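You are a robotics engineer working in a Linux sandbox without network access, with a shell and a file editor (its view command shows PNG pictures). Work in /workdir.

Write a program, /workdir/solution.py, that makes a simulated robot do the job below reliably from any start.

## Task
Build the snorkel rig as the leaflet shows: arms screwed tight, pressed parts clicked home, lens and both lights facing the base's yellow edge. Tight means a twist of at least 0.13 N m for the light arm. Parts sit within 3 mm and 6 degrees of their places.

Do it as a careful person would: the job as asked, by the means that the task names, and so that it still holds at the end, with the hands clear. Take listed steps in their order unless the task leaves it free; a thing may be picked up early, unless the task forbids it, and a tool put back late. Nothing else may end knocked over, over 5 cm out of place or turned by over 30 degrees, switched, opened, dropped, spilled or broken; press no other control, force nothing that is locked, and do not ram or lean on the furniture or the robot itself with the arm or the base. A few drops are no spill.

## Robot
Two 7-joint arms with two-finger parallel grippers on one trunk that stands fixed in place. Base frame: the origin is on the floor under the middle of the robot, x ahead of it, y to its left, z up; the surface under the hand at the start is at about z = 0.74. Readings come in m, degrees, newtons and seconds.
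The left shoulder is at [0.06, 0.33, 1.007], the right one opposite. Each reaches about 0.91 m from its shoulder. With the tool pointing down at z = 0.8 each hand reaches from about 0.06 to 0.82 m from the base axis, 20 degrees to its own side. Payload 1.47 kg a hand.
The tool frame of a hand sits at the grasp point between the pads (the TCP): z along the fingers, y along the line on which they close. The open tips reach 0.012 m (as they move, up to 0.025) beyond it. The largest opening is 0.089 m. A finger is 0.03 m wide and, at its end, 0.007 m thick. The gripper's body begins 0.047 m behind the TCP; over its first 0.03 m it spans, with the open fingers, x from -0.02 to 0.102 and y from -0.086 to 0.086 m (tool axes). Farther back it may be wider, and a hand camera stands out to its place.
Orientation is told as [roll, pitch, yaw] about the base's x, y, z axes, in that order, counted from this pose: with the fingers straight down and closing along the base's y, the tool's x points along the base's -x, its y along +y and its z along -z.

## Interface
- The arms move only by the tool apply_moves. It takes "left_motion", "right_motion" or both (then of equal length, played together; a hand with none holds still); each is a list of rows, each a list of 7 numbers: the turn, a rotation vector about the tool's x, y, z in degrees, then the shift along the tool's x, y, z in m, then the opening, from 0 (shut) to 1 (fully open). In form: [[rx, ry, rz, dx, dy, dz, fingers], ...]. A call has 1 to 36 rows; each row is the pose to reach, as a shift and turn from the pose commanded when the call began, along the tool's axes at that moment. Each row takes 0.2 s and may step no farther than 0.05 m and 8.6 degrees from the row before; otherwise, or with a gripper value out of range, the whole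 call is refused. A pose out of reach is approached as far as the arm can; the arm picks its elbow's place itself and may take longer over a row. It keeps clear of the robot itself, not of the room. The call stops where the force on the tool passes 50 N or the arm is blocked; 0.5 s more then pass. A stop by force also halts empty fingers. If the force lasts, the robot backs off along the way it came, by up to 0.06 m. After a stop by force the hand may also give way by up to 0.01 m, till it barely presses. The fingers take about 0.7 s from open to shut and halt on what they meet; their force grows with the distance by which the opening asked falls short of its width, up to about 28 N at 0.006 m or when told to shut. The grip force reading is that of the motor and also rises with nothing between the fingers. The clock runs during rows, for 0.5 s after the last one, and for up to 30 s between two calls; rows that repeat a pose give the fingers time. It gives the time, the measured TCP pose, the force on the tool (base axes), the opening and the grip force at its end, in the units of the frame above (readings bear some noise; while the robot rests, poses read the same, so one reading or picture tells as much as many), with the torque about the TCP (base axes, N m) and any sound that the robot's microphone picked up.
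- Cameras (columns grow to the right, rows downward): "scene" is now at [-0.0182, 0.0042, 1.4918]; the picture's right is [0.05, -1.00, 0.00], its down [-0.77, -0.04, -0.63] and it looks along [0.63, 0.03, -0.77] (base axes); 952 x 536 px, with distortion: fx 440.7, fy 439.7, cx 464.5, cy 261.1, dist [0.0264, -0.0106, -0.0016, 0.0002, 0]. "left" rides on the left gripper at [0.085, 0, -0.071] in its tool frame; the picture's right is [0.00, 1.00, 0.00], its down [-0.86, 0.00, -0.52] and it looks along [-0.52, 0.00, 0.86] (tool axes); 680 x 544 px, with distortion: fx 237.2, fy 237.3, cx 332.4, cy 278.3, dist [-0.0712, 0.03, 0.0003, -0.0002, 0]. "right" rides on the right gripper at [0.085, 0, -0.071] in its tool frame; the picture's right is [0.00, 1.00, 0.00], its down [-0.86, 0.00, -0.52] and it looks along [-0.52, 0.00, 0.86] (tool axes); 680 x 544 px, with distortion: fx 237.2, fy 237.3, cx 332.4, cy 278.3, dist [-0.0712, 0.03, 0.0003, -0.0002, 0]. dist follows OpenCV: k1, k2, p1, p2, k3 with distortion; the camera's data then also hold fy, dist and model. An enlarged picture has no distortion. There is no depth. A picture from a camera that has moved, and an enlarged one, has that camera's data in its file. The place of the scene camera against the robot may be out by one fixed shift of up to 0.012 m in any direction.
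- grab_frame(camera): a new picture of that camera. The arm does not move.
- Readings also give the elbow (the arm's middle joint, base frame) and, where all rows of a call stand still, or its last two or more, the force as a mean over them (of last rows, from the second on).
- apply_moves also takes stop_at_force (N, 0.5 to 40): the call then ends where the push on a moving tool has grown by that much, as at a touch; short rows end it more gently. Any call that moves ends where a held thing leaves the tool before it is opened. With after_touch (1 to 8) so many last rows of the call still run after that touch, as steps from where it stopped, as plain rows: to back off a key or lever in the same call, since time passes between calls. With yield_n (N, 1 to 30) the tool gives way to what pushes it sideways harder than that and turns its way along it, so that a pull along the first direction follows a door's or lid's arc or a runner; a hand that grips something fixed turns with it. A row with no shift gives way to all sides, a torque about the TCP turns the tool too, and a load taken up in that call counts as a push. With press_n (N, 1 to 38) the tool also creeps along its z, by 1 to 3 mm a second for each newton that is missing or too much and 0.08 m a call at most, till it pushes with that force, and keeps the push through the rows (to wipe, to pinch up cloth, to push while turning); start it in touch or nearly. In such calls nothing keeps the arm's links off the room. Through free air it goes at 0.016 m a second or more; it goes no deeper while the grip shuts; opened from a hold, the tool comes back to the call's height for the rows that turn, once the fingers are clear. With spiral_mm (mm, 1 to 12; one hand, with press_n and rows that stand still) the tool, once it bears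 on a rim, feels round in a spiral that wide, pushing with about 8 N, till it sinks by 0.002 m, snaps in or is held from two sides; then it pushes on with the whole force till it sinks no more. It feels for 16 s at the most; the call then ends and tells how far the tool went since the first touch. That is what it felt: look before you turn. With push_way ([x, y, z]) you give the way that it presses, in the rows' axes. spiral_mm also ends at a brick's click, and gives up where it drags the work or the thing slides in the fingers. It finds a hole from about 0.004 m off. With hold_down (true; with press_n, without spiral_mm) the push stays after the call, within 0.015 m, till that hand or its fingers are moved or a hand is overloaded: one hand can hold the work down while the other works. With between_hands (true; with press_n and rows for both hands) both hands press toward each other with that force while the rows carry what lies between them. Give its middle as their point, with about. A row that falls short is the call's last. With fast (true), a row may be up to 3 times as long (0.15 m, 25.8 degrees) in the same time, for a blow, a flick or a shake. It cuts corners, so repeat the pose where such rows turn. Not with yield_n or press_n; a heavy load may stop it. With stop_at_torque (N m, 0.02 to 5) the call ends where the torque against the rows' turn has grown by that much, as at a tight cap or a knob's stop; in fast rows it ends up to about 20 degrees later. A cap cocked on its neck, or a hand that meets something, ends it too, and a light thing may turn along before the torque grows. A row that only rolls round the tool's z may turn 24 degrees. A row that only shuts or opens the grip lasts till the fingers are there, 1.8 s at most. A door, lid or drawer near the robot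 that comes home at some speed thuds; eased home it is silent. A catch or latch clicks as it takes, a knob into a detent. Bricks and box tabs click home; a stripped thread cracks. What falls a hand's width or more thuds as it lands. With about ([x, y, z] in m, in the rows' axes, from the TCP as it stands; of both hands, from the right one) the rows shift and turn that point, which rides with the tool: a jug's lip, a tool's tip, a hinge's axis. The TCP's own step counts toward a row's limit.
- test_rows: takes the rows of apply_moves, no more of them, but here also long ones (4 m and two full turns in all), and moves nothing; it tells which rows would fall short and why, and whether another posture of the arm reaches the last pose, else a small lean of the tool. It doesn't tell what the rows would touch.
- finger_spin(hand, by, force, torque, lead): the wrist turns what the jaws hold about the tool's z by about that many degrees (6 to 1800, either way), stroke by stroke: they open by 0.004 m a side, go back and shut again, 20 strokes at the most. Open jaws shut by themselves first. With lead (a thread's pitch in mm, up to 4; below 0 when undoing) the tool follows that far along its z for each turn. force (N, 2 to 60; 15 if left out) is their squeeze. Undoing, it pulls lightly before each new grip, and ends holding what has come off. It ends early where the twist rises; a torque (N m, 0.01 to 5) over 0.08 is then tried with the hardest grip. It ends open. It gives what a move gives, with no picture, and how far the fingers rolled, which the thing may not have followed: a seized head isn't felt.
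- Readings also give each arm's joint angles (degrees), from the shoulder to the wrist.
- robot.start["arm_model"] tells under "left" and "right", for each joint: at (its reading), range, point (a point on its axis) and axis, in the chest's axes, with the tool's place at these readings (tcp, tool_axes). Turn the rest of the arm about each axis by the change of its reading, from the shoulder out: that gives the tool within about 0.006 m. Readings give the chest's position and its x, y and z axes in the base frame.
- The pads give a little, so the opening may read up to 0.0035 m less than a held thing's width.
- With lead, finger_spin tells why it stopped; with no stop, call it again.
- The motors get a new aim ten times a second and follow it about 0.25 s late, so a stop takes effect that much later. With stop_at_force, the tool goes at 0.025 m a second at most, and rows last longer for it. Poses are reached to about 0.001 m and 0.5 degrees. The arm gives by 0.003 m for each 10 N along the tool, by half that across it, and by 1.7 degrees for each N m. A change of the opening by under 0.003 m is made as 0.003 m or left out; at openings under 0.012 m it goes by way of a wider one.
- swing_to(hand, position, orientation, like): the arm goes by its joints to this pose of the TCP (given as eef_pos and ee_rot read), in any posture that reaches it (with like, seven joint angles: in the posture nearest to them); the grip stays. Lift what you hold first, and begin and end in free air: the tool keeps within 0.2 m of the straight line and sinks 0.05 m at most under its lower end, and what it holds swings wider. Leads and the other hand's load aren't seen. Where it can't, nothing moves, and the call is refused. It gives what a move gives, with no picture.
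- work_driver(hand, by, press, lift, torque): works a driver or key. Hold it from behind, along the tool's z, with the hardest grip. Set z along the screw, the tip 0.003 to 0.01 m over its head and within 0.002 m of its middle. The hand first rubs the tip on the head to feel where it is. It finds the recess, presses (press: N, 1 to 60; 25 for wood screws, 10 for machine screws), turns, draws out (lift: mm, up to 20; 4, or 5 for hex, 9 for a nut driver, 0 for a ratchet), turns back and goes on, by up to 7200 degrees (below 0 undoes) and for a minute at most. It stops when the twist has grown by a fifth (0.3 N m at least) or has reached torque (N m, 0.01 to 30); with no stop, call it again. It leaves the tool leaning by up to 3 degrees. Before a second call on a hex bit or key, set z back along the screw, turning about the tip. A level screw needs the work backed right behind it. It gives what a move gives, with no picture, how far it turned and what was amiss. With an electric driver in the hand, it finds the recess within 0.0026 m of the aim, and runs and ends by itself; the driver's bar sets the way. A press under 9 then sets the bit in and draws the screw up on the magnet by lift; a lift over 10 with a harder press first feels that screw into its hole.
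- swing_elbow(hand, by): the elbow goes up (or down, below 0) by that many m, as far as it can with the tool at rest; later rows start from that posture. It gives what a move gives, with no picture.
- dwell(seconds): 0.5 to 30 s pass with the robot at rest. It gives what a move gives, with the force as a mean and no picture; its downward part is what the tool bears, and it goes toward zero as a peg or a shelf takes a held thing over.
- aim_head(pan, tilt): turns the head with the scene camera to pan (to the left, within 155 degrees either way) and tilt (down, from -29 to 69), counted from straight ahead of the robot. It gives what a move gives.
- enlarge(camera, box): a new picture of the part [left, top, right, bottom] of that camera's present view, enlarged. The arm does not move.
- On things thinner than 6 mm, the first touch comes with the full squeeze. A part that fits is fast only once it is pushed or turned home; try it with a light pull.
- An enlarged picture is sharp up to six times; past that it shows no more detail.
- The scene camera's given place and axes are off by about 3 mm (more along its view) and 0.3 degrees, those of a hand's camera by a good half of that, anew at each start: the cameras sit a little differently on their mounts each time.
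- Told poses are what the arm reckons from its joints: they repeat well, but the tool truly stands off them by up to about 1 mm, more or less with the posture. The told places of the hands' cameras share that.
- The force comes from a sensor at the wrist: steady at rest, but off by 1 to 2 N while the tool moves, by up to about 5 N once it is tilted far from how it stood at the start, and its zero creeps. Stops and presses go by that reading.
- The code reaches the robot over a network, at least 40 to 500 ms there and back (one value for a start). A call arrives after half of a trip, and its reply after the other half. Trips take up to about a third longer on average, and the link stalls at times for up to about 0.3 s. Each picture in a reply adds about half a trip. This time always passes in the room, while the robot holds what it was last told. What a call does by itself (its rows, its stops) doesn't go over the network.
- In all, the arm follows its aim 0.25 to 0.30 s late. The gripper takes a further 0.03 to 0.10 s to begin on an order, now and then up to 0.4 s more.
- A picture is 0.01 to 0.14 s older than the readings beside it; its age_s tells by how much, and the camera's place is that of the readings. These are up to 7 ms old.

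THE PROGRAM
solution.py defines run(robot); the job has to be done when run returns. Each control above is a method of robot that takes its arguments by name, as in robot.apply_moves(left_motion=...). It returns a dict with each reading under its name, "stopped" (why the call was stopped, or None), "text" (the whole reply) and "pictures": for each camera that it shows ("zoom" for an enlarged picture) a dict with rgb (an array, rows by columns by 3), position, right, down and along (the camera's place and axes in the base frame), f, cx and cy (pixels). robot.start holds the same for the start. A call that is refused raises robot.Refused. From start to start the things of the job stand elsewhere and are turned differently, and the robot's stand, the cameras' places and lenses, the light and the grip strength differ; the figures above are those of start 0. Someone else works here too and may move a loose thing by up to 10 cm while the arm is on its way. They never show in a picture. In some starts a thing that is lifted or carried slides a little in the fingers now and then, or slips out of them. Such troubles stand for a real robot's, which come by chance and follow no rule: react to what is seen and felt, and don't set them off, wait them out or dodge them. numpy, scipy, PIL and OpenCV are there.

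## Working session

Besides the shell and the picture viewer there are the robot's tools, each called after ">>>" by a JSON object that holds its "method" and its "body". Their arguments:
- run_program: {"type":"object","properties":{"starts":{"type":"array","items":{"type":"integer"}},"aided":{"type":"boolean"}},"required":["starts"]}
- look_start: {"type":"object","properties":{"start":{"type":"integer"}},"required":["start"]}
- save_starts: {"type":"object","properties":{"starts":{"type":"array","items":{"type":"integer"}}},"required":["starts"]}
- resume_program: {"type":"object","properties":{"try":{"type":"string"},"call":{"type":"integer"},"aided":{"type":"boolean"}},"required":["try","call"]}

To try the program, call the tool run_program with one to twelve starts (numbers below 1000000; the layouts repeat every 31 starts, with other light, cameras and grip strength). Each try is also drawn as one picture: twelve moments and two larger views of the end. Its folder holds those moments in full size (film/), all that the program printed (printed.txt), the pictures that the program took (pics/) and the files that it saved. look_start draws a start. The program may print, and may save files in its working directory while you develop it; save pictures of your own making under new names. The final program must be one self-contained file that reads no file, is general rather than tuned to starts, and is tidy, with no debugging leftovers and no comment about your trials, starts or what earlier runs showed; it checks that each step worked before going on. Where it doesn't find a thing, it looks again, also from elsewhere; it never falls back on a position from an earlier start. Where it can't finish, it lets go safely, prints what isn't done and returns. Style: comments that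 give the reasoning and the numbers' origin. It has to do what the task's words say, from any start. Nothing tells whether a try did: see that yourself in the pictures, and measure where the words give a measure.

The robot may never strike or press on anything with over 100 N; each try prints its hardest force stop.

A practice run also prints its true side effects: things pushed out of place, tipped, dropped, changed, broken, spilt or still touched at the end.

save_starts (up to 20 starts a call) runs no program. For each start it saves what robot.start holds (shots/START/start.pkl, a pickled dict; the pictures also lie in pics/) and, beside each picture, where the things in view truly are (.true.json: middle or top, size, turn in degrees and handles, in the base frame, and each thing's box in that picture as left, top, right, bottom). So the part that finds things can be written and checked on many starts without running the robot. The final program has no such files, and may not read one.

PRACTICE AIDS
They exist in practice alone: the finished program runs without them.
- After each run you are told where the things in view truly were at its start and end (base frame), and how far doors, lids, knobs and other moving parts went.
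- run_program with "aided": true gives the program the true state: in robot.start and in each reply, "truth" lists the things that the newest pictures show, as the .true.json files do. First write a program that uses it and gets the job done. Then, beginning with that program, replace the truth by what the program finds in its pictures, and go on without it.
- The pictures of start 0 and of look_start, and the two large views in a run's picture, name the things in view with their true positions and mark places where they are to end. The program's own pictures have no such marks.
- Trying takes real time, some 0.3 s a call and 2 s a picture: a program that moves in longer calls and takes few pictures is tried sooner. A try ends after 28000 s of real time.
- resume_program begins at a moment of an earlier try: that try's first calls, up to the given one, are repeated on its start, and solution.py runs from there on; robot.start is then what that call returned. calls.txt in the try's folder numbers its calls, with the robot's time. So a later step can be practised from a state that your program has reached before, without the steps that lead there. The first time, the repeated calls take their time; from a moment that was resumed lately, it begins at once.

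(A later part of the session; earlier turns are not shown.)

```bash
cd /workdir && sed -n 1,260p src/50_work.py
```

```text
# ----------------------------------------------------------------------------------------------
# The work
# ----------------------------------------------------------------------------------------------

CATCH = 3 * MM  # a catch holds a part up by under 2 mm, a rim that it has missed by over 5 mm
ATTEMPTS = 8  # at one seat; a slip or a moved part costs one each


class Builder:
    def __init__(self, robot):
        self.robot, self.bench = robot, Bench()
        self.hands = [Hand(robot, name) for name in ("left", "right")]
        self.head = self.last_overview = None
        self.barred = []  # (hand, tool pose) pairs that have failed for the present seat

    # ---- Moving about

    def travel(self, hand, goal, purpose, opening=None):
        """Takes a hand through free air to a pose, once the other is home; tells whether it got there.

        If it doesn't, or couldn't go on to the pose that is the purpose of it, that one is barred.
        """
        cloud = self.bench.cloud()
        cramped = opening and opening > hand.opening + MM and clearance(hand, hand.aim, opening, cloud) < 3 * MM
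        self.park(None if cramped else hand)
        if opening:
            hand.set_opening(opening)
        poses = find_way(hand, goal, cloud)
        if poses and hand.reaches([*poses, purpose]) and hand.follow(poses):
            return True
        self.barred.append((hand, purpose))
        return False

    def park(self, but=None):
        for hand in self.hands:
            if hand is not but and distance(hand.aim, hand.home) > 0.02:
                poses = find_way(hand, hand.home, self.bench.cloud())
                arrived = poses and hand.follow(poses)
                if not arrived and hand.aim[2, 3] < hand.home[2, 3]:
                    hand.grope((hand.home[2, 3] - hand.aim[2, 3]) * UP, 0.005)
                if not arrived or np.abs(hand.joints - HOME_JOINTS).max() > 45:
                    hand.swing_home()

    def hover(self, points, hands=None):
        """Brings an empty hand's camera to where it looks down on these points; gives that hand, or None."""
        middle, cloud = points.mean(0), self.bench.cloud()
        tall = [body for body in self.bench.bodies() if body[0].gap(carry(inverse(body[1]), [middle])) > 0.01]
        options = []
        for hand, roll, height, nearer in itertools.product(hands or self.hands, range(-120, 121, 30),
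                                                            (0.1, 0.16, 0.24), (0, 0.06, 0.12)):
            axes = tool_axes(hand.bearing(middle) + 180 + roll)
            inward = unit((hand.shoulder - middle) * (1, 1, 0))
            T = pose(middle + height * UP - 0.04 * axes[:, 0] + nearer * inward, axes)
            if np.isfinite(hand.effort(T)):
                unseen = 1 - hand.camera.frame(T).shows(points[::max(1, len(points) // 40)], tall).mean()
                options.append((hand.effort(T) + 8 * (height + nearer) + 4 * unseen, hand, T))
        roomy = (option for option in sorted(options, key=first) if clearance(*option[1:], WIDEST, cloud) > 0.02)
        for _, hand, T in itertools.islice(roomy, 0, 20, 4):
            if self.travel(hand, T, T, WIDEST):
                return hand
        return None

    # ---- Looking

    def overview(self, fine):
        """The table from the head, with both hands out of the way: in one picture, or finer in four."""
        self.park()
        zone = level_grid((0.2, 1.11), (-0.75, 0.76), 0.1).reshape(-1, 3)
        if self.bench.rim is not None:
            zone = np.vstack([np.c_[self.bench.rim, np.full(4, z)] for z in (TABLE_Z, TABLE_Z + 0.05)])
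        view = self.head.panorama(zone) if fine else self.head.look(zone)
        self.last_overview = Finder(view, self.head.table_rgb, np.array([0.6, 0, TABLE_Z]))
        return self.last_overview

    def survey(self):
        """Checks with the head that each thing is still at its place, and seeks those that aren't."""
        bench = self.bench
        sought = bench.review(self.overview(fine=False)) + bench.missing()
        if sought:
            finder, before = self.overview(fine=True), bench.base.pose
            if bench.base in sought:
                bench.seek(finder, [bench.base], FROM_AFAR)
                # With parts on it the base's two ends look alike, but a shove doesn't turn it right round.
                if angle_between(bench.base.pose, before) > 90:
                    bench.base.lay(bench.base.pose @ upright(0, 0, 0, 180))
            bench.seek(finder, [thing for thing in sought if thing is not bench.base], FROM_AFAR)

    def inspect(self, hand, thing, radius=0.025):
        """Takes a loose thing's exact pose from the hand camera; it may be about radius from where it was."""
        middle = thing.middle
        view = hand.camera.look(carry(thing.pose, thing.kind.rough.hull), radius)
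        if self.bench.pin_down(hand.camera.finder(view, middle), thing, radius) < FOUND:
            self.bench.mistaken.append((thing.kind, middle))
            thing.lay(None)
            thing.last = middle
            raise Trouble(f"the {thing.kind.name} isn't where it was")

    def hunt(self, thing, seat=None):
        """Seeks with the hands' cameras what the head can't make out: at its seat, where its colour shows,
        where it was lost, round the rig that may hide it, and then all over the table."""
        bench, kind, finder = self.bench, thing.kind, self.last_overview
        if seat and (hand := self.hover(carry(seat.pose(bench), kind.rough.hull))):
            if self.verify(hand, thing, seat, felt=False):
                return
        places = list(finder.seeds(kind, finder.rivals(kind, bench.bodies()), bench.rim)[:2])
        places += [] if thing.last is None else [thing.last]
        places += [] if thing is bench.base else list(carry(bench.base.pose, [(0, 0.1, 0), (0, -0.1, 0)]))
        grid = level_grid((0.34, 0.8), (-0.6, 0.61), 0.2).reshape(-1, 3)
        places += sorted(grid[bench.inland(grid) > 0.04], key=lambda place: np.linalg.norm(place - (places or grid)[0]))
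        for place in places:
            patch = level_grid(*[(-0.1, 0.11)] * 2, 0.05, 0).reshape(-1, 3) + (*place[:2], TABLE_Z + 0.03)
            if hand := self.hover(patch):
                bench.seek(hand.camera.finder(hand.camera.look(patch, 0.05), patch.mean(0)), [thing], FROM_NEAR)
                if thing.loose is not None:
                    return
        raise Trouble(f"the {kind.name} is nowhere to be seen")

    def measure_hold(self, hand, views=()):
        """Takes from the hand camera how the part sits in the jaws; tells whether it has slid much."""
        kind, tool, before, others = hand.held.kind, hand.aim, hand.hold, self.bench.bodies()
        views = [hand.camera.look(carry(tool @ before, kind.rough.hull), 0.015), *views]
        if kind.soft:
            fingers = [(finger_shape(round(hand.width / MM)), tool)]
            views = [view.narrowed(hand.opening / hand.width).place(view.pose, fingers) for view in views]
        finder = hand.camera.finder(views[0], carry(tool @ before, kind.shape.middle))
        pads = np.array([0, 0, tip_reach(hand.width) - 0.005])
        # One view hardly tells how far off a small part is, so the grasp's word stands unless the part has slid;
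        # even then the pads fix it along their closing line and against two of its turns.
        gripped = stiffness((0.4, 0.4, 0.7), (0.15, 0.3, 0.1), tool[:3, :3])
        sliding = stiffness((0.7, 4, 1.5), (2, 0.4, 2), tool[:3, :3])

        def fitted(spread, swivel=0, aside=0, slide=0):
            T = tool @ nudged(before, np.r_[0, np.radians(swivel), 0, aside * MM, 0, slide * MM], pads)
            T, _ = fit(views, [(kind.shape, T)], spread, 3 * MM, others)
            return finder.score(kind, T, others)[0], inverse(tool) @ T

        def beyond(hold, millimetres, degrees):
            slip = offset_from(hold, before, pads)
            return np.linalg.norm(slip[3:]) > millimetres * MM or np.linalg.norm(slip[:3]) > np.radians(degrees)

        score, hold = fitted(gripped)
        if score < 0.8 or beyond(hold, 1.5, 2):
            slid = max((fitted(sliding, *start) for start in
                        itertools.product((0, -10, 10, -22, 22), (0, -5, 5), (0, 5, 10))), key=first)
            if slid[0] > score + (-0.02 if beyond(hold, 1.5, 2) else 0.08):
                score, hold = slid
        if score < 0.35:
            raise Trouble(f"the {kind.name} can't be made out in the hand")
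        hand.hold = hold
        if beyond(hold, 3, 3):
            hand.firmness = max(hand.firmness - offset_from(hold, before, pads)[5], MM)
        return beyond(hold, 3, 3)

    def locate_rig(self, views, others):
        """Takes the base's pose from all that is mounted on it, since a press may have shifted it."""
        bench = self.bench
        flat = upright(*bench.base.pose[:2, 3], TABLE_Z, yaw_of(bench.base.pose))
        rig = [(bench.base.kind.shape, flat), *bench.riders(bench.base, flat)]
        others = [*others, *(thing.body for thing in bench.placed(bench.base) if thing.seat is None)]
        spread, best = stiffness((0.1, 0.1, 1.5), (3, 3, 0.5)), (flat, 0.0)
        # Its many parallel edges can hold a fit that is one edge out, so a poor fit is begun anew from each side.
        for good, shifts in ((1, [0 * X]), (0.62, np.array([X, -X, Y, -Y]) * 2.5 * MM),
                             (0.45, level_grid(*[(-8 * MM, 9 * MM)] * 2, 8 * MM, 0).reshape(-1, 3))):
            if best[1] < good:
                best = max(best, best_fit(views, rig, shifts, spread, 4 * MM, others), key=lambda result: result[1])
        if best[1] < 0.3:
            raise Trouble("the base isn't where it was")
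        bench.base.lay(best[0])

    def set_up(self):
        """Clears the head's view, learns where everything is, and sets the three cameras right."""
        bench, base = self.bench, self.bench.base
        for hand in self.hands:
            if self.head is None:
                hand.camera.calibrate()
                hand.move(shifted(hand.aim, UP * max(0.0, 1.05 - hand.aim[2, 3])))
                hand.swing_home()
        self.robot.aim_head(pan=0, tilt=52)
        self.head = Camera(self.robot, "scene", self.robot.grab_frame(camera="scene")["pictures"]["scene"])
        finder = self.overview(fine=True)
        bench.find_table(finder)
        bench.seek(finder, [thing for thing in bench.things if thing.kind.name != "leaflet"], FROM_AFAR)

        # The head's camera may be out by 12 mm. A hand's look at the base sets it right, and all that it saw.
        if base.pose is None:
            self.hunt(base)
        if not (hand := self.hover(carry(base.pose, base.kind.rough.hull))):
            raise Trouble("no hand gets over the base")
        self.inspect(hand, base)
        view, told = finder.view, finder.view.pose
        shifts = level_grid(*[(-12 * MM, 13 * MM)] * 2, 6 * MM, 0).reshape(-1, 3)
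        T, _ = best_fit([view], [base.body], shifts, stiffness(0.2, 8), 5 * MM, bench.bodies(base))
        true = self.head.whole.place(base.pose @ inverse(T) @ told).pose
        for thing in bench.placed(base):
            pixel = view.place(told).project(thing.middle)
            thing.lay(shifted(thing.pose, view.place(true).on_level(pixel, thing.middle[2])[0] - thing.middle))

    # ---- Taking and leaving

    def choose(self, seat):
        """The nearest part that has a route to this seat, with that route; failing that, what is in its way."""
        bench = self.bench
        loose = sorted((thing for thing in bench.all(seat.kind.name) if thing.loose is not None),
                       key=lambda thing: distance(thing.pose, seat.pose(bench)))
        near = [other for other in bench.placed(bench.base, *bench.all(*FURNITURE)) for thing in loose[:1]
                if other.seat is None and 0 < np.linalg.norm(other.middle - thing.middle) < 0.12]
        for thing, goal in [*zip(loose, itertools.repeat(seat)), *zip(near, itertools.repeat(None))]:
            route = Route(bench, self.hands, thing, goal, barred=self.barred)
            if route.found:
                return thing, route
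        self.barred = []
        raise Trouble(f"no grasp takes the {seat.kind.name} home")

    def take(self, thing, route):
        """Shuts the route's hand on a loose thing; tells whether it did, or has first to plan anew."""
        hand, kind = route.hand, thing.kind
        # How an askew thing lies takes two views to tell, and its grasp's own view may be a poor one.
        if not thing.views and self.bench.floor_of(thing, thing.pose) is None:
            points = carry(thing.pose, kind.rough.hull)
            if looker := self.hover(points, [hand]) or self.hover(points):
                self.inspect(looker, thing)
                return False
        thing.lay(route.start, thing.views)
        planned = route.start @ route.grasp
        if not self.travel(hand, backed(planned, STANDOFF), planned, route.width + JAW_ROOM):
            return False
        self.inspect(hand, thing)
        grasp = thing.pose @ route.grasp
        if distance(grasp, planned) > 0.008 or angle_between(grasp, planned) > 6:
            return False
        hand.move(backed(grasp, 0.04))
        hand.unloaded = hand.force
        try:
            if hand.grope(0.0375 * grasp[:3, 2], 0.004):
                self.barred.append((hand, grasp))
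                raise Trouble(f"the hand met something over the {kind.name}")
            self.inspect(hand, thing, 0.008)
            if distance(thing.pose @ route.grasp, grasp) > 0.005 or angle_between(thing.pose @ route.grasp, grasp) > 8:
                raise Trouble(f"the {kind.name} has moved")
            grasp = thing.pose @ route.grasp
            hand.play([*hand.steps([grasp]), grasp])
            if hand.load()[2] > 3:
                hand.bear(0)
            hand.set_opening(0)
            if abs(hand.opening - route.width) > min(0.005, route.width / 2):
                hand.set_opening(route.width + JAW_ROOM)
                thing.views = []
                raise Trouble(f"the jaws missed the {kind.name}")
        except Trouble:
            hand.move(backed(hand.aim, STANDOFF), metres=0.02)
            raise
        hand.held, hand.hold = thing, inverse(hand.aim) @ thing.pose
        hand.width, hand.firmness = route.width, route.firm
        thing.lay(None)
        return True

    def lift(self, hand, least):
        """Draws the held part straight up, by least or till it is clear of all else.

        No part weighs 2 N, so with 4 N something hangs on it: then it goes back and is let go.
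```

```bash
cd /workdir && sed -n 260,520p src/50_work.py
```

```text
        No part weighs 2 N, so with 4 N something hangs on it: then it goes back and is let go.
        """
        thing, start, cloud = hand.held, hand.aim, self.bench.cloud()
        for height in np.arange(least, least + 0.125, 0.01):
            if thing.kind.rough.gap(carry(inverse(shifted(start, height * UP) @ hand.hold), cloud)).min() > 3 * MM:
                break
        for _ in range(5):
            touched = hand.feel((start[2, 3] + height - hand.aim[2, 3]) * UP, 0.005, 4.5)
            if not touched and hand.load()[2] > -4:
                return
            if hand.load()[2] < -4:
                break
        hand.grope((start[2, 3] - hand.aim[2, 3]) * UP, 0.002)
        thing.lay(hand.aim @ hand.hold)
        self.barred.append((hand, start))
        self.let_go(hand)
        raise Trouble(f"the {thing.kind.name} is caught")

    def let_go(self, hand, room=RELEASE):
        hand.held = None
        hand.set_opening(hand.width + room)
        hand.move(backed(hand.aim, 0.05), metres=0.015)

    def put_down(self, hand, place):
        """Stands the held thing on the table, unless it has slid so much that this has to be planned anew."""
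        thing, tool = hand.held, place @ inverse(hand.hold)
        if not self.travel(hand, shifted(tool, 0.025 * UP), tool):
            return
        with contextlib.suppress(Trouble):  # what can't be made out is lowered by feel alone
            if self.measure_hold(hand):
                return
        hand.move(shifted(place @ inverse(hand.hold), 0.02 * UP), metres=0.015)
        if not hand.grope(-0.016 * UP, 0.004):
            hand.grope(-0.006 * UP, 0.001)
        thing.lay(place)
        self.let_go(hand, JAW_ROOM)
        self.inspect(hand, thing, 0.015)

    def clear_hands(self):
        """Puts down whatever is held: in a stable way if that can be done, else as it hangs."""
        for hand, attempt in itertools.product(self.hands, range(8)):
            if thing := hand.held:
                route, spots = Route(self.bench, self.hands, thing, None, hand, self.barred), self.bench.free_spots()
                if route.found:
                    self.put_down(hand, route.end)
                elif spots:
                    place = spots[attempt % len(spots)]
                    self.put_down(hand, thing.kind.lying((hand.aim @ hand.hold)[:3, :3], *place))
        if any(hand.held for hand in self.hands):
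            raise Trouble("there is nowhere to put a part down")

    # ---- Mounting

    def lookout(self, hand, seat, tool):
        """The pose near a seat from which the camera sees most of its mouth past the held part."""
        bench, load = self.bench, (hand.held.kind.rough, hand.hold)
        receiver, cloud = seat.receiver.thing if seat.receiver else bench.base, bench.cloud()
        over = shifted(tool, (seat.travel + 0.02) * UP)
        room = min(0.01, clearance(hand, over, hand.opening, cloud, load)) - MM

        def merit(T):
            if not np.isfinite(hand.effort(T)) or clearance(hand, T, hand.opening, cloud, load) < room:
                return -np.inf
            others = [(hand.held.kind.shape, T @ hand.hold), *bench.bodies(receiver)]
            points, _, weight, _ = hand.camera.frame(T).edges_of(*receiver.body, others, seat.zone(bench))
            nearest = np.linalg.norm(points[:, None] - seat.zone(bench)[0], axis=2).argmin(1)
            return np.bincount(nearest, weight, len(seat.mouths)).min()
        ahead = unit(tool[:3, 0] * (1, 1, 0))
        return max([over, *(shifted(over, turn(UP, a) @ ahead * 0.035) for a in range(90, 271, 45))], key=merit)

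    def sight(self, hand, seat):
        """Measures the part in the hand and its seat with the same camera; tells whether the part has slid."""
        bench, kind = self.bench, hand.held.kind
        mouths, span = seat.zone(bench)
        wide = hand.camera.look(carry(bench.base.pose, bench.base.kind.rough.hull), 0.01)
        close = [hand.camera.look(np.vstack([mouth - span * UP / 2, mouth]), 0.8 * span) for mouth in mouths]
        slid = self.measure_hold(hand, close)
        load = (kind.shape, hand.aim @ hand.hold)
        self.locate_rig([wide, *close], [load])
        receiver = seat.receiver.thing if seat.receiver else bench.base
        nominal = bench.base.pose @ seat.receiver.place if seat.receiver else bench.base.pose
        T, met = fit(close, [receiver.body], stiffness((0.15, 0.15, 0.5), (1, 1, 0.3)), 2 * MM,
                     [load, *bench.bodies(receiver)], nominal, seat.zone(bench))
        if met > 0.35 and seat.receiver:
            receiver.seat = inverse(bench.base.pose) @ T
        elif met > 0.35:
            receiver.lay(T)
        return slid

    def insert(self, hand, seat, level):
        """Lowers the part till the hand is at this level; tells whether it got as far as the catch or thread.

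        At the mouth a light touch stops it, and it feels round once; farther in, a snug fit may take more.
        """
        enough, may_spiral = seat.travel - 2.5 * MM if seat.fixing == "screw" else CATCH, True
        for _ in range(8):
            before = hand.pose[2, 3] - level
            entered = before < seat.mouths[0, 2] - 4 * MM
            hand.feel(-(before + 2.5 * MM) * UP, force=8 if entered else 4)
            if hand.pose[2, 3] - level < enough:
                return True
            if before - (hand.pose[2, 3] - level) > MM:
                hand.bear(0)
            elif may_spiral:
                may_spiral = False
                why = hand.play([hand.aim] * 3, press_n=8, spiral_mm=3, push_way=(-UP @ hand.aim[:3, :3]).tolist())
                if re.search("slid|drag", str(why)):
                    break
            else:
                break
        return False

    def press(self, hand):
        """Presses harder step by step till the catch clicks, as push fits take 6 to 30 N; tells whether it holds."""
        for push in (7, 13, 19, 25, 30, 34):
            if not hand.clicked:
                hand.bear(push)
        hand.bear(0)
        if hand.clicked:
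            return True
        # No click was heard, so a pull has to tell; 4 N is too little to raise the base.
        hand.bear(-4)
        hand.bear(-4)
        holds = hand.load()[2] < -3
        hand.bear(0)
        return holds

    def screw(self, hand, seat, level):
        """Runs an arm down its thread; tells whether it came tight, and at the bottom."""
        axis = seat.pose(self.bench)[:3, 3]
        # The wrist turns about the tool's own axis, so that is where the arm has to be.
        if np.hypot(*hand.hold[:2, 3]) > 1.5 * MM or lean_of(hand.hold @ pose(rotation=HANGING)) > 2:
            hand.set_opening(hand.width + RELEASE)
            hand.move(pose((*axis[:2], hand.aim[2, 3]), tool_axes(yaw_and_lean(hand.aim)[0])))
        start = hand.pose[2, 3]
        tight = any(hand.spin(1440) for _ in range(3))
        # The thread takes three turns. Tight within the first, it has started askew.
        if tight and start - level > CATCH and start - hand.pose[2, 3] < THREAD_LEAD * MM:
            hand.spin(-540)
            return False
        return tight

    def drive(self, hand, seat, level):
        """Takes the held part down into its seat, makes it fast and lets go; False if it sticks, still held."""
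        thing, hand.clicked = hand.held, False
        if not self.insert(hand, seat, level) or seat.fixing == "press" and not self.press(hand):
            return False
        felt = seat.fixing != "screw" or self.screw(hand, seat, level)
        thing.last = hand.aim[:3, 3]
        self.let_go(hand)
        self.verify(hand, thing, seat, felt)
        if seat.thing is None:
            raise Trouble(f"the {thing.kind.name} isn't home")
        return True

    def mount(self, hand, seat, end):
        """Puts the held part in its seat, unless it has slid so much that this has to be planned anew."""
        bench = self.bench
        spin = inverse(seat.pose(bench)) @ end
        for _ in range(3):
            tool = seat.pose(bench) @ spin @ inverse(hand.hold)
            if not self.travel(hand, self.lookout(hand, seat, tool), tool) or self.sight(hand, seat):
                return
            tool = seat.pose(bench) @ spin @ inverse(hand.hold)
            hand.move(*(shifted(tool, (seat.travel + over) * UP) for over in (0.015, 0.003)), metres=0.015)
            hand.unloaded = hand.force
            if self.drive(hand, seat, tool[2, 3]):
                return
            self.lift(hand, tool[2, 3] + seat.travel + 0.015 - hand.aim[2, 3])
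        self.barred.append((hand, tool))
        raise Trouble(f"the {seat.kind.name} doesn't go in")

    def verify(self, hand, thing, seat, felt):
        """Looks whether a part is in its seat, on its way in, or not there; tells whether it was seen.

        If it was felt to go home, a poor sight of it will do; what has to be made fast counts only then.
        """
        bench, kind = self.bench, thing.kind
        home, others = seat.pose(bench), bench.bodies(thing)
        hull = carry(home, kind.rough.hull)
        view = hand.camera.look(np.vstack([hull, hull + min(seat.travel, 0.03) * UP]), 0.012)
        finder = hand.camera.finder(view, hull.mean(0))

        def fitted(rise):
            T, _ = fit([view], [(kind.shape, shifted(home, rise * UP))], stiffness((1, 1, 3), (0.4, 0.4, 3)), 4 * MM, others)
            return finder.score(kind, T, others)[0] - 0.1 * (rise > 0), T
        score, T = fitted(0)
        if score < 0.75:
            score, T = max(map(fitted, np.arange(0, seat.travel + 0.005, 0.005)), key=first)
        if score < (0.25 if felt else FOUND):
            return False
        rise = (T - home)[2, 3] if felt else seat.rise(bench, T)
        if felt if seat.fixing else rise < 4 * MM:
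            thing.seat, seat.thing = inverse(bench.base.pose) @ home, thing
        else:
            thing.lay(T, [view])
        return True

    def fill(self, seat):
        """Brings a part to this seat, by way of the table where it has to; each turn of the loop plans anew."""
        bench, goal = self.bench, seat
        self.clear_hands()
        self.survey()
        for thing in bench.missing():
            if thing.kind is seat.kind and seat.thing is None:
                self.hunt(thing, seat)
        for _ in range(30):
            if seat.thing:
                return
            if hand := next((hand for hand in self.hands if hand.held), None):
                route = Route(bench, self.hands, hand.held, goal, hand, self.barred)
                if not route.found:
                    break
                if route.final:
                    self.mount(hand, seat, route.end)
                else:
                    self.put_down(hand, route.end)
                continue
            thing, route = self.choose(seat)
            hand, goal = route.hand, route.seat
            if self.take(thing, route):
                # A part that is already part of the way in is driven on from there.
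                rise = seat.rise(bench, hand.aim @ hand.hold) if goal else np.inf
                if rise > seat.mouths[0, 2] - 2 * MM or not self.drive(hand, seat, hand.aim[2, 3] - rise):
                    self.lift(hand, LIFT)
        if seat.thing is None:
            raise Trouble(f"no way takes the {seat.kind.name} home")

    def persist(self, step, *arguments):
        """Takes a step up again after each trouble; gives the last one if it never got through."""
        self.barred, self.bench.mistaken, trouble = [], [], None
        for _ in range(ATTEMPTS):
            try:
                return step(*arguments)
            except (Trouble, self.robot.Refused) as error:
                trouble = error
        return trouble

    def build(self):
        seats = leaflet_seats()
        trouble = self.persist(self.set_up)
        for seat in seats:
            trouble = trouble or self.persist(self.fill, seat)
        self.persist(self.clear_hands)
        self.persist(self.park)
        if trouble:
            print(f"Stopped: {trouble}. Not mounted:", ", ".join(seat.kind.name for seat in seats if not seat.thing))
        else:
            print("The snorkel rig is built.")


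def run(robot):
    Builder(robot).build()
```

```bash
cd /workdir && cat src/28_bench.py src/25_find.py src/29_camera.py
```

```text
# ----------------------------------------------------------------------------------------------
# What is known of the table and the things on it
# ----------------------------------------------------------------------------------------------

FOUND, SURE = 0.5, 0.65  # scores: a wrong thing or pose stays under the first, a right one mostly passes the second
FURNITURE = ("leaflet", "board", "stand", "rest")
ON_TABLE, ASKEW = stiffness((0.3, 0.3, 5), (6, 6, 0.3)), stiffness(8, (6, 6, 0.3))
CLOSE_FLAT, CLOSE_ASKEW = stiffness((0.3, 0.3, 5), (6, 6, 0.5)), stiffness(8, 7)

# Rounds of a search: the score that counts, how many of the usual, fallen and tumbled ways of lying
# are tried, at how many patches of the thing's colour, and how far round each (in the thing's radii).
FROM_AFAR = ((0.7, 1, 5, 0.6), (0.6, 1, 5, 0.6), (0.6, 2, 5, 0.6), (FOUND, 2, 5, 0.6), (FOUND, 1, 5, 1.0))
FROM_NEAR = ((0.75, 2, 3, 0.9), (FOUND, 3, 2, 0.9))


class Thing:
    """A thing of the kit: loose at a pose, mounted at a seat (a pose on the base), or neither:
    then it is in a hand or not found."""

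    def __init__(self, kind, base=None):
        self.kind, self.base = kind, base
        self.loose = self.seat = None
        self.views = []  # from the hands' cameras, since it came to lie where it is
        self.last = None  # where it was when it was lost sight of

    @property
    def pose(self):
        if self.seat is None:
            return self.loose
        return None if self.base.pose is None else self.base.pose @ self.seat

    @property
    def body(self):
        return self.kind.shape, self.pose

    @property
    def middle(self):
        return carry(self.pose, self.kind.shape.middle)

    def lay(self, T, views=()):
        self.loose, self.views = T, list(views)


class Bench:
    def __init__(self):
        self.base = Thing(KINDS["base"])
        self.things = [self.base] + [Thing(kind, self.base) for kind in KINDS.values() if kind.name != "base"
                                     for _ in range(kind.count)]
        self.rim = None
        self.covered = np.zeros((0, 3))  # points of the table that the head doesn't see bare
        self.mistaken = []  # (kind, place) of finds that a close look didn't bear out

    def all(self, *names):
        return [thing for thing in self.things if thing.kind.name in names]

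    def placed(self, *without):
        return [thing for thing in self.things if thing.pose is not None and thing not in without]

    def missing(self):
        return [thing for thing in self.things
                if thing.loose is None and thing.seat is None and thing.kind.name not in FURNITURE]

    def bodies(self, *without):
        return [thing.body for thing in self.placed(*without)]

    def riders(self, thing, T):
        """The mounted parts that come along if this thing is at T: none but for the base."""
        return [(other.kind.shape, T @ other.seat) for other in self.things
                if other.seat is not None and thing is self.base]

    def inland(self, points):
        """How far inside the table's rim each point lies."""
        return np.array([cv2.pointPolygonTest(self.rim, (float(p[0]), float(p[1])), True) for p in points])

    def floor_of(self, thing, T):
        """The height of the table, base or holder on which a thing at T stands upright; None if it doesn't."""
        floor = TABLE_Z
        for name, height in (("stand", 6), ("board", 12), ("base", 10)):
            holder, = self.all(name)
            if holder is not thing and holder.pose is not None:
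                if holder.kind.shape.gap(carry(inverse(holder.pose), [[*T[:2, 3], TABLE_Z + 5 * MM]])) < 0:
                    floor = TABLE_Z + height * MM
        return floor if not thing.kind.askew and lean_of(T) < 3 and abs(T[2, 3] - floor) < 3 * MM else None

    def cloud(self, *without):
        """Points on all that a hand could hit, the wall behind the table included."""
        ends = self.rim[np.argsort(self.rim[:, 0])[2:]]
        wall = [(*xy, z) for xy in np.linspace(*ends, 40) for z in np.arange(TABLE_Z, 1.3, 0.04)]
        return np.vstack([wall, *(carry(thing.pose, thing.kind.cloud) for thing in self.placed(*without))])

    def free_spots(self, *without, count=6):
        """Places with room to put a part down, seen to be bare, near the robot where both hands get at them."""
        spots = level_grid((0.3, 0.62), (-0.5, 0.5), 0.02).reshape(-1, 3)
        room = np.minimum(cKDTree(self.cloud(*without)[:, :2]).query(spots[:, :2])[0], self.inland(spots))
        unsure = cKDTree(self.covered).query(spots)[0] < 0.05
        merit = np.minimum(room, 0.11) - 0.15 * np.hypot(spots[:, 0] - 0.4, 0.5 * spots[:, 1]) - 0.1 * unsure
        merit[room < 0.05] = -np.inf
        picks = []
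        while len(picks) < count and np.isfinite(merit.max()):
            picks.append(spots[merit.argmax()])
            merit[np.linalg.norm(spots - picks[-1], axis=1) < 0.1] = -np.inf
        return picks

    def find_table(self, finder):
        """Takes the table's rim, and the leaflet from the wide patch of table that it hides."""
        grid = level_grid((0.1, 1.25), (-0.85, 0.85), 5 * MM)
        bare = finder.bare(grid)

        def largest(mask, rows, columns):
            mask = cv2.morphologyEx(mask.astype(np.uint8), cv2.MORPH_OPEN, np.ones((rows, columns), np.uint8))
            _, labels, stats, _ = cv2.connectedComponentsWithStats(mask, connectivity=4)
            return labels == 1 + stats[1:, 4].argmax() if len(stats) > 1 else mask > 0
        self.rim = cv2.boxPoints(cv2.minAreaRect(grid[largest(bare, 5, 5)][:, :2].astype(np.float32)))
        within = (self.inland(grid.reshape(-1, 3)) > 0.02).reshape(bare.shape)
        patch = grid[largest(within & ~bare, 13, 61)]
        if len(patch):
            leaflet, = self.all("leaflet")
            kind, foot = leaflet.kind, patch[patch[:, 0] < patch[:, 0].min() + 0.05]
            T = kind.lying(turn(UP, -90) @ kind.usual[0], foot[:, 0].min() + 0.08, foot[:, 1].mean(), TABLE_Z)
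            shifts = level_grid((-0.06, 0.061), (-0.03, 0.031), 0.015, 0).reshape(-1, 3)
            leaflet.lay(best_fit([finder.view], [(kind.shape, T)], shifts, stiffness((1, 1, 5), (20, 20, 1)), 0.012)[0])

    def review(self, finder):
        """Notes where the table is bare; gives the loose things that the view no longer shows at their places."""
        grid = level_grid((0.24, 0.7), (-0.58, 0.58), 5 * MM)
        self.covered = grid[cv2.dilate(finder.bare(grid).astype(np.uint8), np.ones((2, 2))) == 0]

        def gone(thing):
            others = self.bodies(thing)
            T, _ = fit([finder.view], [thing.body], stiffness(1, 3), 3 * MM, others)
            score, in_sight = finder.score(thing.kind, T, others)
            return in_sight > 0.3 and (score < 0.45 or distance(T, thing.pose) > 0.008)
        return [thing for thing in self.placed(*self.all("leaflet")) if thing.seat is None and gone(thing)]

    def settled(self, kind, T, eye):
        """T slid along the line of sight till the thing rests on the table, the base or a wooden holder."""
        if kind.name in FURNITURE or kind.name == "base" or kind.raised and lean_of(T) < 20:
            return T
        way = eye - carry(T, kind.shape.middle)
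        way /= way[2]
        T = shifted(T, way * (TABLE_Z - carry(T, kind.rough.hull)[:, 2].min()))
        holders = [thing.body for thing in self.all("board", "stand", "rest", "base") if thing.pose is not None]
        for _ in range(16):
            if all(shape.gap(carry(inverse(P) @ T, kind.rough.hull)).min() > -1.5 * MM for shape, P in holders):
                break
            T = shifted(T, way * MM)
        return T

    def clashes(self, kind, T):
        """Whether a part at this pose would sit deep inside another. Holders don't count: heights are found later."""
        points, middle = carry(T, kind.rough.patches[:, :3]), carry(T, kind.shape.middle)
        return kind.colour != "wood" and any(
            thing.kind is kind and np.linalg.norm(thing.middle - middle) < 0.02
            or (thing.kind.shape.gap(carry(inverse(thing.pose), points)) < 0).mean() > 0.04
            for thing in self.placed() if thing.kind.colour != "wood")

    def seek(self, finder, things, rounds):
        """Seeks these things anew. The surest finds are taken first, as they explain rival patches away.

        What isn't found stays where it was believed to be: an obstacle, and a place to look at closely.
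        """
        believed, tried, eye = [(thing.loose, thing.views) for thing in things], {}, finder.view.eye
        for thing in things:
            thing.lay(None)
        for (least, ways, seeds, width), thing in itertools.product(rounds, things):
            if thing.loose is not None:
                continue
            kind, known, best = thing.kind, self.bodies(), (least, None)
            rivals = finder.rivals(kind, known)
            wrong = [place for other, place in self.mistaken if other is kind and rounds is FROM_AFAR]
            for way, place in itertools.product(range(ways), finder.seeds(kind, rivals, self.rim)[:seeds]):
                key = (kind.name, way, width, *np.round(place[:2] / 0.01))
                if key not in tried:
                    rotations = (kind.usual, kind.fallen, kind.tumbled)[way]
                    poses = kind.all_yaws(rotations, place, TABLE_Z + kind.raised * (way == 0), 15 * (way == 2))
                    spread = ASKEW if way or kind.askew else ON_TABLE
                    tried[key] = [fit([finder.view], [(kind.shape, self.settled(kind, T, eye))], spread, 5 * MM, known)[0]
                                  for T in finder.search(kind, poses, max(0.02, width * kind.shape.radius), rivals)]
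                for T in tried[key]:
                    rating = finder.rating(kind, T, known + self.riders(thing, T), rivals) - 0.03 * way
                    fresh = all(np.linalg.norm(carry(T, kind.shape.middle) - place) > 0.015 for place in wrong)
                    if rating > best[0] and fresh and not self.clashes(kind, T):
                        best = (rating, T)
                if best[0] > 0.8:
                    break
            thing.lay(best[1])
        for thing, (T, views) in zip(things, believed):
            if thing.loose is None:
                thing.lay(T, views)
            else:
                thing.lay(self.settled(thing.kind, thing.loose, eye))

    def pin_down(self, finder, thing, radius):
        """Takes a loose thing's exact pose from a close view, about radius from where it was; gives its score."""
        kind, before, others, view = thing.kind, thing.pose, self.bodies(thing), finder.view

        def fitted(T, views):
            floor = self.floor_of(thing, T)
            prior, spread = (T, CLOSE_ASKEW) if floor is None else (upright(*T[:2, 3], floor, yaw_of(T)), CLOSE_FLAT)
            T, _ = fit(views, [(kind.shape, T)], spread, 5 * MM, others, prior)
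            return finder.rating(kind, T, others), T, views

        def climbed(starts, views):
            """Edges pull only from a few mm away, so what may lie askew is also tried tipped to each side."""
            best = max((fitted(T, views) for T in starts), key=first)
            tip = np.clip(6 * MM / kind.shape.radius, 0.06, 0.2)
            for _ in range(3 if best[0] < SURE or self.floor_of(thing, best[1]) is None else 0):
                about = carry(best[1], kind.shape.middle)
                tipped = max((fitted(nudged(best[1], np.r_[way * tip, 0, 0, 0], about), views)
                              for way in (X, -X, Y, -Y)), key=first)
                if tipped[0] < best[0] + (0.01 if self.floor_of(thing, best[1]) is None else 0.08):
                    break
                best = tipped
            return best

        def nearby():
            poses = kind.all_yaws([before[:3, :3], *(kind.usual if kind.askew else [])], thing.middle,
                                  carry(before, kind.shape.hull)[:, 2].min())
            return [before, *finder.search(kind, poses, radius, finder.rivals(kind, others))]

        def otherwise():
            self.seek(finder, [thing], FROM_NEAR)
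            return [thing.pose]

        # Earlier views tell what one alone can't, but count only as long as the thing hasn't moved.
        best = climbed([before], [view, *thing.views[:2]]) if thing.views else (-1, before, [])
        for starts in (nearby, otherwise):
            if best[0] < SURE:
                found = climbed(starts(), [view])
                best = found if found[0] > best[0] + 0.08 else best
        thing.lay(kind.nearest_alike(best[1], before), best[2])
        return best[0]
# ----------------------------------------------------------------------------------------------
# Finding things in a picture
# ----------------------------------------------------------------------------------------------

TABLE_Z = 0.74
EDGE_WAYS = 8
RIVALLED = 0.35  # the most that a pixel counts for one thing where a known other would look the same


def soft_range(values, low, high, softness):
    return np.clip(np.minimum(values - low, high - values) / softness + 1, 0, 1)


def level_grid(x, y, step, z=TABLE_Z):
    return np.stack(np.meshgrid(np.arange(*x, step), np.arange(*y, step), [z], indexing="ij"), -1)[:, :, 0]


def table_colour(view):
    """The table's colour in this camera, from the brighter half of what lies in front of the robot."""
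    points = level_grid((0.33, 0.75), (-0.45, 0.45), 0.01).reshape(-1, 3)
    rgb = sample(view.rgb, view.project(points[view.shows(points)])).astype(float)
    rgb = rgb[(rgb[:, 1] > 0.93 * rgb[:, 0]) & (rgb[:, 1] > 1.08 * rgb[:, 2]) & (rgb[:, 1] < 1.2 * rgb[:, 0])]
    return np.median(rgb[rgb[:, 1] >= np.median(rgb[:, 1])], axis=0)


class Finder:
    """Colour and edge maps of one view, and the search for a kind of thing in them."""

    def __init__(self, view, table_rgb, centre, grain=2 * MM):
        """The maps are as coarse as grain at the centre; the edge fit then uses every pixel."""
        self.view = view
        self.scale = min(1.0, view.metres_per_pixel(centre) / grain)
        self.pixel = view.metres_per_pixel(centre) / self.scale
        rgb = cv2.resize(view.rgb, None, fx=self.scale, fy=self.scale, interpolation=cv2.INTER_AREA)
        rgb = cv2.GaussianBlur(rgb * (TABLE_RGB / table_rgb).astype(np.float32), (0, 0), 0.6)
        self.size = np.array(rgb.shape[1::-1])

        # The lamps differ in tint, so the table's own tint is followed from place to place.
        log = np.log(rgb + 6) - np.log(TABLE_RGB + 6).astype(np.float32)
        tint, drift = log - log[..., 1:2], np.zeros(3, np.float32)
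        lit = soft_range(log[..., 1], -1.3, 0.35, 0.15)
        for tolerance in (0.09, 0.06, 0.05):
            weight = (lit * np.exp(-(np.linalg.norm(tint - drift, axis=2) / tolerance) ** 2))[..., None]
            box = (2 * int(0.1 / self.pixel) + 1,) * 2
            drift = cv2.blur(tint * weight, box) / (cv2.blur(weight, box)[..., None] + 0.08)
        self.table = lit * soft_range(np.linalg.norm(tint - drift, axis=2), 0, 0.045, 0.03)

        hue, saturation, value = cv2.split(cv2.cvtColor(np.clip(rgb * np.exp(-drift) / 255, 0, 1), cv2.COLOR_RGB2HSV))
        maps = [soft_range(wrapped(hue - h), -spread, spread, 6) * soft_range(saturation, *s, 0.1)
                * soft_range(value, *v, 0.08) * (1 - self.table) for h, spread, s, v in COLOURS.values()]
        dx, dy = (cv2.Sobel(np.log(rgb + 20), cv2.CV_32F, *way) / 4 for way in ((1, 0), (0, 1)))
        strength = np.sqrt((dx * dx + dy * dy).sum(2)) + 1e-6
        clear = np.clip((strength - 0.06) / 0.15, 0, 1)
        for angle in np.arange(EDGE_WAYS) * np.pi / EDGE_WAYS:
            square = np.linalg.norm(dx * np.cos(angle) + dy * np.sin(angle), axis=2) / strength
            maps.append(cv2.GaussianBlur(clear * square ** 6, (0, 0), 0.8) * 1.2)
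        self.maps = np.array(maps, np.float32)

    def place(self, points):
        return (self.view.project(points) + 0.5) * self.scale - 0.5

    def bare(self, points):
        """Which of these points of the table are seen as such."""
        return (sample(self.table, self.place(points)) > 0.5) & self.view.inside(self.view.project(points))

    def outline(self, things):
        """The pixels that these (shape, pose) pairs cover."""
        mask = np.zeros(self.size[::-1], np.uint8)
        for shape, T in things:
            points = carry(T, shape.rims[:, :3])
            ahead = self.view.depth(points) > 0.02
            uv = np.clip(self.place(points), -3000, 3000).round().astype(np.int32)
            for n in np.unique(shape.rims[ahead, 14]):
                cv2.fillConvexPoly(mask, cv2.convexHull(uv[ahead & (shape.rims[:, 14] == n)]), 1)
        return mask > 0

    def rivals(self, kind, known):
        """The pixels of known things that could be taken for this kind."""
        index, grey = COLOUR_INDEX[kind.colour], COLOURS[kind.colour][1] == 180
        alike = [(shape, T) for shape, T in known if index in shape.colours or shape.top > 0.2
                 or grey and COLOUR_INDEX["wood"] not in shape.colours]
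        return self.outline([*alike, *self.view.blockers])

    def seeds(self, kind, rivals, rim):
        """Places on the table round which the kind's colour gathers, the likeliest first."""
        top = np.zeros(self.size[::-1], np.uint8)
        border = np.vstack([np.linspace(a, b, 40) for a, b in zip(rim, np.roll(rim, 1, 0))])
        border = np.clip(self.place(np.c_[border, np.full(len(border), TABLE_Z)]), -3000, 3000)
        cv2.fillConvexPoly(top, cv2.convexHull(border.astype(np.int32)), 1)
        colour = self.maps[COLOUR_INDEX[kind.colour]] * cv2.erode(top * ~rivals, np.ones((5, 5)))
        density = cv2.GaussianBlur(colour, (0, 0), min(0.3 * kind.shape.radius, 0.04) / self.pixel)
        v, u = np.nonzero((density == cv2.dilate(density, np.ones((15, 15)))) & (density > 0.04))
        uv = (np.c_[u, v][np.argsort(-density[v, u])] + 0.5) / self.scale - 0.5
        return self.view.on_level(uv, TABLE_Z + kind.shape.middle[2]) if len(uv) else []

    def sweep(self, kind, poses, radius, rivals):
        """Slides each pose over the table by up to radius; gives (score, pose) of each one's best place."""
        maps = np.where(rivals, np.minimum(self.maps, RIVALLED), self.maps)
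        step = max(1.5 * self.pixel, radius / 16)
        shifts = level_grid(*[(-step * (radius // step), radius + 1e-6)] * 2, step, 0).reshape(-1, 3)
        shifts = shifts[np.linalg.norm(shifts, axis=1) <= radius]
        results = []
        for T in poses:
            eye = carry(inverse(T), self.view.eye)
            edge, along, weight, _ = kind.rough.seen_edges(eye)
            skin, colour, facing = kind.rough.seen_skin(eye)
            points = carry(T, np.vstack([skin, edge]))
            uv = self.place(points)
            tangent = self.place(carry(T, edge + along * MM)) - uv[len(skin):]
            way = np.round(np.arctan2(tangent[:, 0], -tangent[:, 1]) * EDGE_WAYS / np.pi).astype(int) % EDGE_WAYS
            layer = np.r_[colour, len(COLOURS) + way]
            weight = weight * np.linalg.norm(tangent, axis=1)
            share = np.r_[0.45 * facing / facing.sum(), 0.55 * weight / weight.sum()]
            # Over so short a slide each sample's place in the picture moves as good as linearly.
            moves = [(self.place(points + way * 0.01) - uv) / 0.01 for way in (X, Y)]
            u, v = (np.clip(uv[:, i] + shifts[:, :1] * moves[0][:, i] + shifts[:, 1:2] * moves[1][:, i] + 0.5,
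                            0, self.size[i] - 1).astype(int) for i in (0, 1))
            score = maps[layer, v, u] @ share
            results.append((score.max(), shifted(T, shifts[score.argmax()])))
        return results

    def colours_at(self, points, colours, rivals=None):
        u, v = np.clip(self.place(points).round().astype(int), 0, self.size - 1).T
        return np.minimum(self.maps[colours, v, u], 1 if rivals is None else np.where(rivals[v, u], RIVALLED, 1))

    def score(self, kind, T, known, rivals=None):
        """How well the picture bears out the kind at this pose (0..1), and how much of it is in sight."""
        skin, colour, facing = kind.rough.seen_skin(carry(inverse(T), self.view.eye))
        skin = carry(T, skin)
        shown = self.view.shows(skin, known)
        points, along, weight, out = self.view.edges_of(kind.shape, T, known)
        if not shown.any() or len(points) < 6:
            return 0.0, 0.0
        # Each colour counts by the root of its area, since the small patches tell a part's front from its back.
        area = np.bincount(colour[shown], facing[shown])[colour[shown]]
        filled = np.average(self.colours_at(skin[shown], colour[shown], rivals), weights=facing[shown] / np.sqrt(area))
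        tolerance = max(0.8 * MM, 1.5 * self.view.metres_per_pixel(points[0]))
        _, miss, clear = self.view.measure(points, along, 1.5 * tolerance)
        met = np.average((clear > 0) * np.exp(-(miss / tolerance) ** 2), weights=weight)
        # A wrong guess inside a larger patch gives itself away by the colour that runs on past its outline.
        beyond = (points + 2.5 * self.pixel * out)[out.any(1)]
        free = ~hidden_by([(kind.shape, T), *known], beyond + 0.2 * unit(beyond - self.view.eye), self.view.eye)
        spill = self.colours_at(beyond[free], COLOUR_INDEX[kind.colour]).sum() / max(len(beyond), 1)
        return np.sqrt(met * filled) * (1 - spill), facing[shown].sum() / facing.sum()

    def rating(self, kind, T, known, rivals=None):
        """The score, marked down where less than half of the thing is in sight."""
        score, in_sight = self.score(kind, T, known, rivals)
        return score * min(1.0, in_sight / 0.5)

    def search(self, kind, poses, radius, rivals):
        """The three best poses near these that differ by 20 degrees or more."""
        picks = []
        for _, T in sorted(self.sweep(kind, poses, radius, rivals), key=first, reverse=True):
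            if len(picks) < 3 and all(angle_between(T, other) > 20 for other in picks):
                picks.append(T)
        return picks
# ----------------------------------------------------------------------------------------------
# The cameras
# ----------------------------------------------------------------------------------------------

class Camera:
    """What the head's and the hands' cameras have in common."""

    def __init__(self, robot, name, picture):
        self.robot, self.name = robot, name
        self.whole = View(picture)
        self.table_rgb = table_colour(self.whole)

    def frame(self):
        """The camera as it stands now, to tell what it would show."""
        return self.whole

    def box(self, points):
        """The frame-shaped part of the picture that holds these points, for an enlargement of up to 5."""
        frame = self.frame()
        uv = np.clip(frame.project(points), 0, frame.size)
        half = np.clip((np.ptp(uv, axis=0) / frame.size).max(), 0.2, 1) * frame.size / 2
        middle = np.clip((uv.min(0) + uv.max(0)) / 2, half, frame.size - half)
        return np.r_[middle - half, middle + half]

    def enlarged(self, box):
        return self.robot.enlarge(camera=self.name, box=[int(round(b)) for b in box])["pictures"]["zoom"]

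    def view(self, picture):
        frame = self.frame()
        return View(picture, frame.pose, frame.blockers)

    def look(self, points, margin=0.0):
        """An enlarged view of these points and so much round them."""
        return self.view(self.enlarged(self.box(np.vstack([points + way * margin for way in (X, Y, -X, -Y)]))))

    def finder(self, view, centre):
        """The maps of a close view. Their grain of 1.2 mm is about the width of the parts' finest walls."""
        return Finder(view, self.table_rgb, centre, 1.2 * MM)

    def panorama(self, points):
        """One view of these points at a finer grain than a single picture has, joined from four."""
        box = self.box(points).reshape(2, 2)
        cuts, overlap = np.linspace(*box, 3), 0.03 * (box[1] - box[0])
        tiles = [[(cuts[i, 0], cuts[j, 1]) - overlap, (cuts[i + 1, 0], cuts[j + 1, 1]) + overlap]
                 for i in (0, 1) for j in (0, 1)]
        pictures = [self.enlarged(np.clip(tile, 0, self.whole.size).ravel()) for tile in tiles]
        f = np.mean([p["f"] for p in pictures])
        corners = np.array([(np.array(corner) - (p["cx"], p["cy"])) / p["f"]
                            for p in pictures for corner in ((0, 0), p["rgb"].shape[1::-1])]) * f
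        centre, size = -corners.min(0), tuple(int(n) for n in np.ptp(corners, axis=0))
        rgb = np.zeros((*size[::-1], 3), np.uint8)
        for p in pictures:
            k = f / p["f"]
            warp = np.array([[k, 0, centre[0] - k * p["cx"]], [0, k, centre[1] - k * p["cy"]]])
            cv2.warpAffine(np.ascontiguousarray(p["rgb"]), warp, size, rgb, cv2.INTER_LINEAR, cv2.BORDER_TRANSPARENT)
        return self.view(dict(pictures[0], rgb=rgb, f=f, fy=f, cx=centre[0], cy=centre[1]))


class HandCamera(Camera):
    def __init__(self, hand):
        super().__init__(hand.robot, hand.name, hand.robot.start["pictures"][hand.name])
        self.hand = hand
        # By the robot's description it looks inward by 31.15 degrees.
        self.on_tool = pose(HAND_EYE, turn(Y, -31.15) @ np.array([Y, -X, Z]).T)

    def frame(self, tool=None):
        tool = self.hand.aim if tool is None else tool
        return self.whole.place(tool @ self.on_tool, [(finger_shape(round(self.hand.opening / MM)), tool)])

    def calibrate(self):
        """Finds how the camera truly sits from its own open fingers, which is what it has to guide.

        The spreads are those told for a hand camera's mount: 0.17 degrees, most shift along its view.
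        """
        tool, fingers = self.hand.aim, finger_shape(round(self.hand.opening / MM))
        tips = fingers.rims[fingers.rims[:, 13] > 0, :3]
        views = [self.look(carry(tool, tips[side * tips[:, 1] > 0]), 0.005) for side in (-1, 1)]
        for view in views:
            view.blockers = []
        T, met = fit(views, [(fingers, tool)], stiffness(0.17, (1.1, 1.1, 1.8), views[0].pose[:3, :3]), 4 * MM)
        if met > 0.3:
            self.on_tool = inverse(T) @ tool @ self.on_tool
        return met
```

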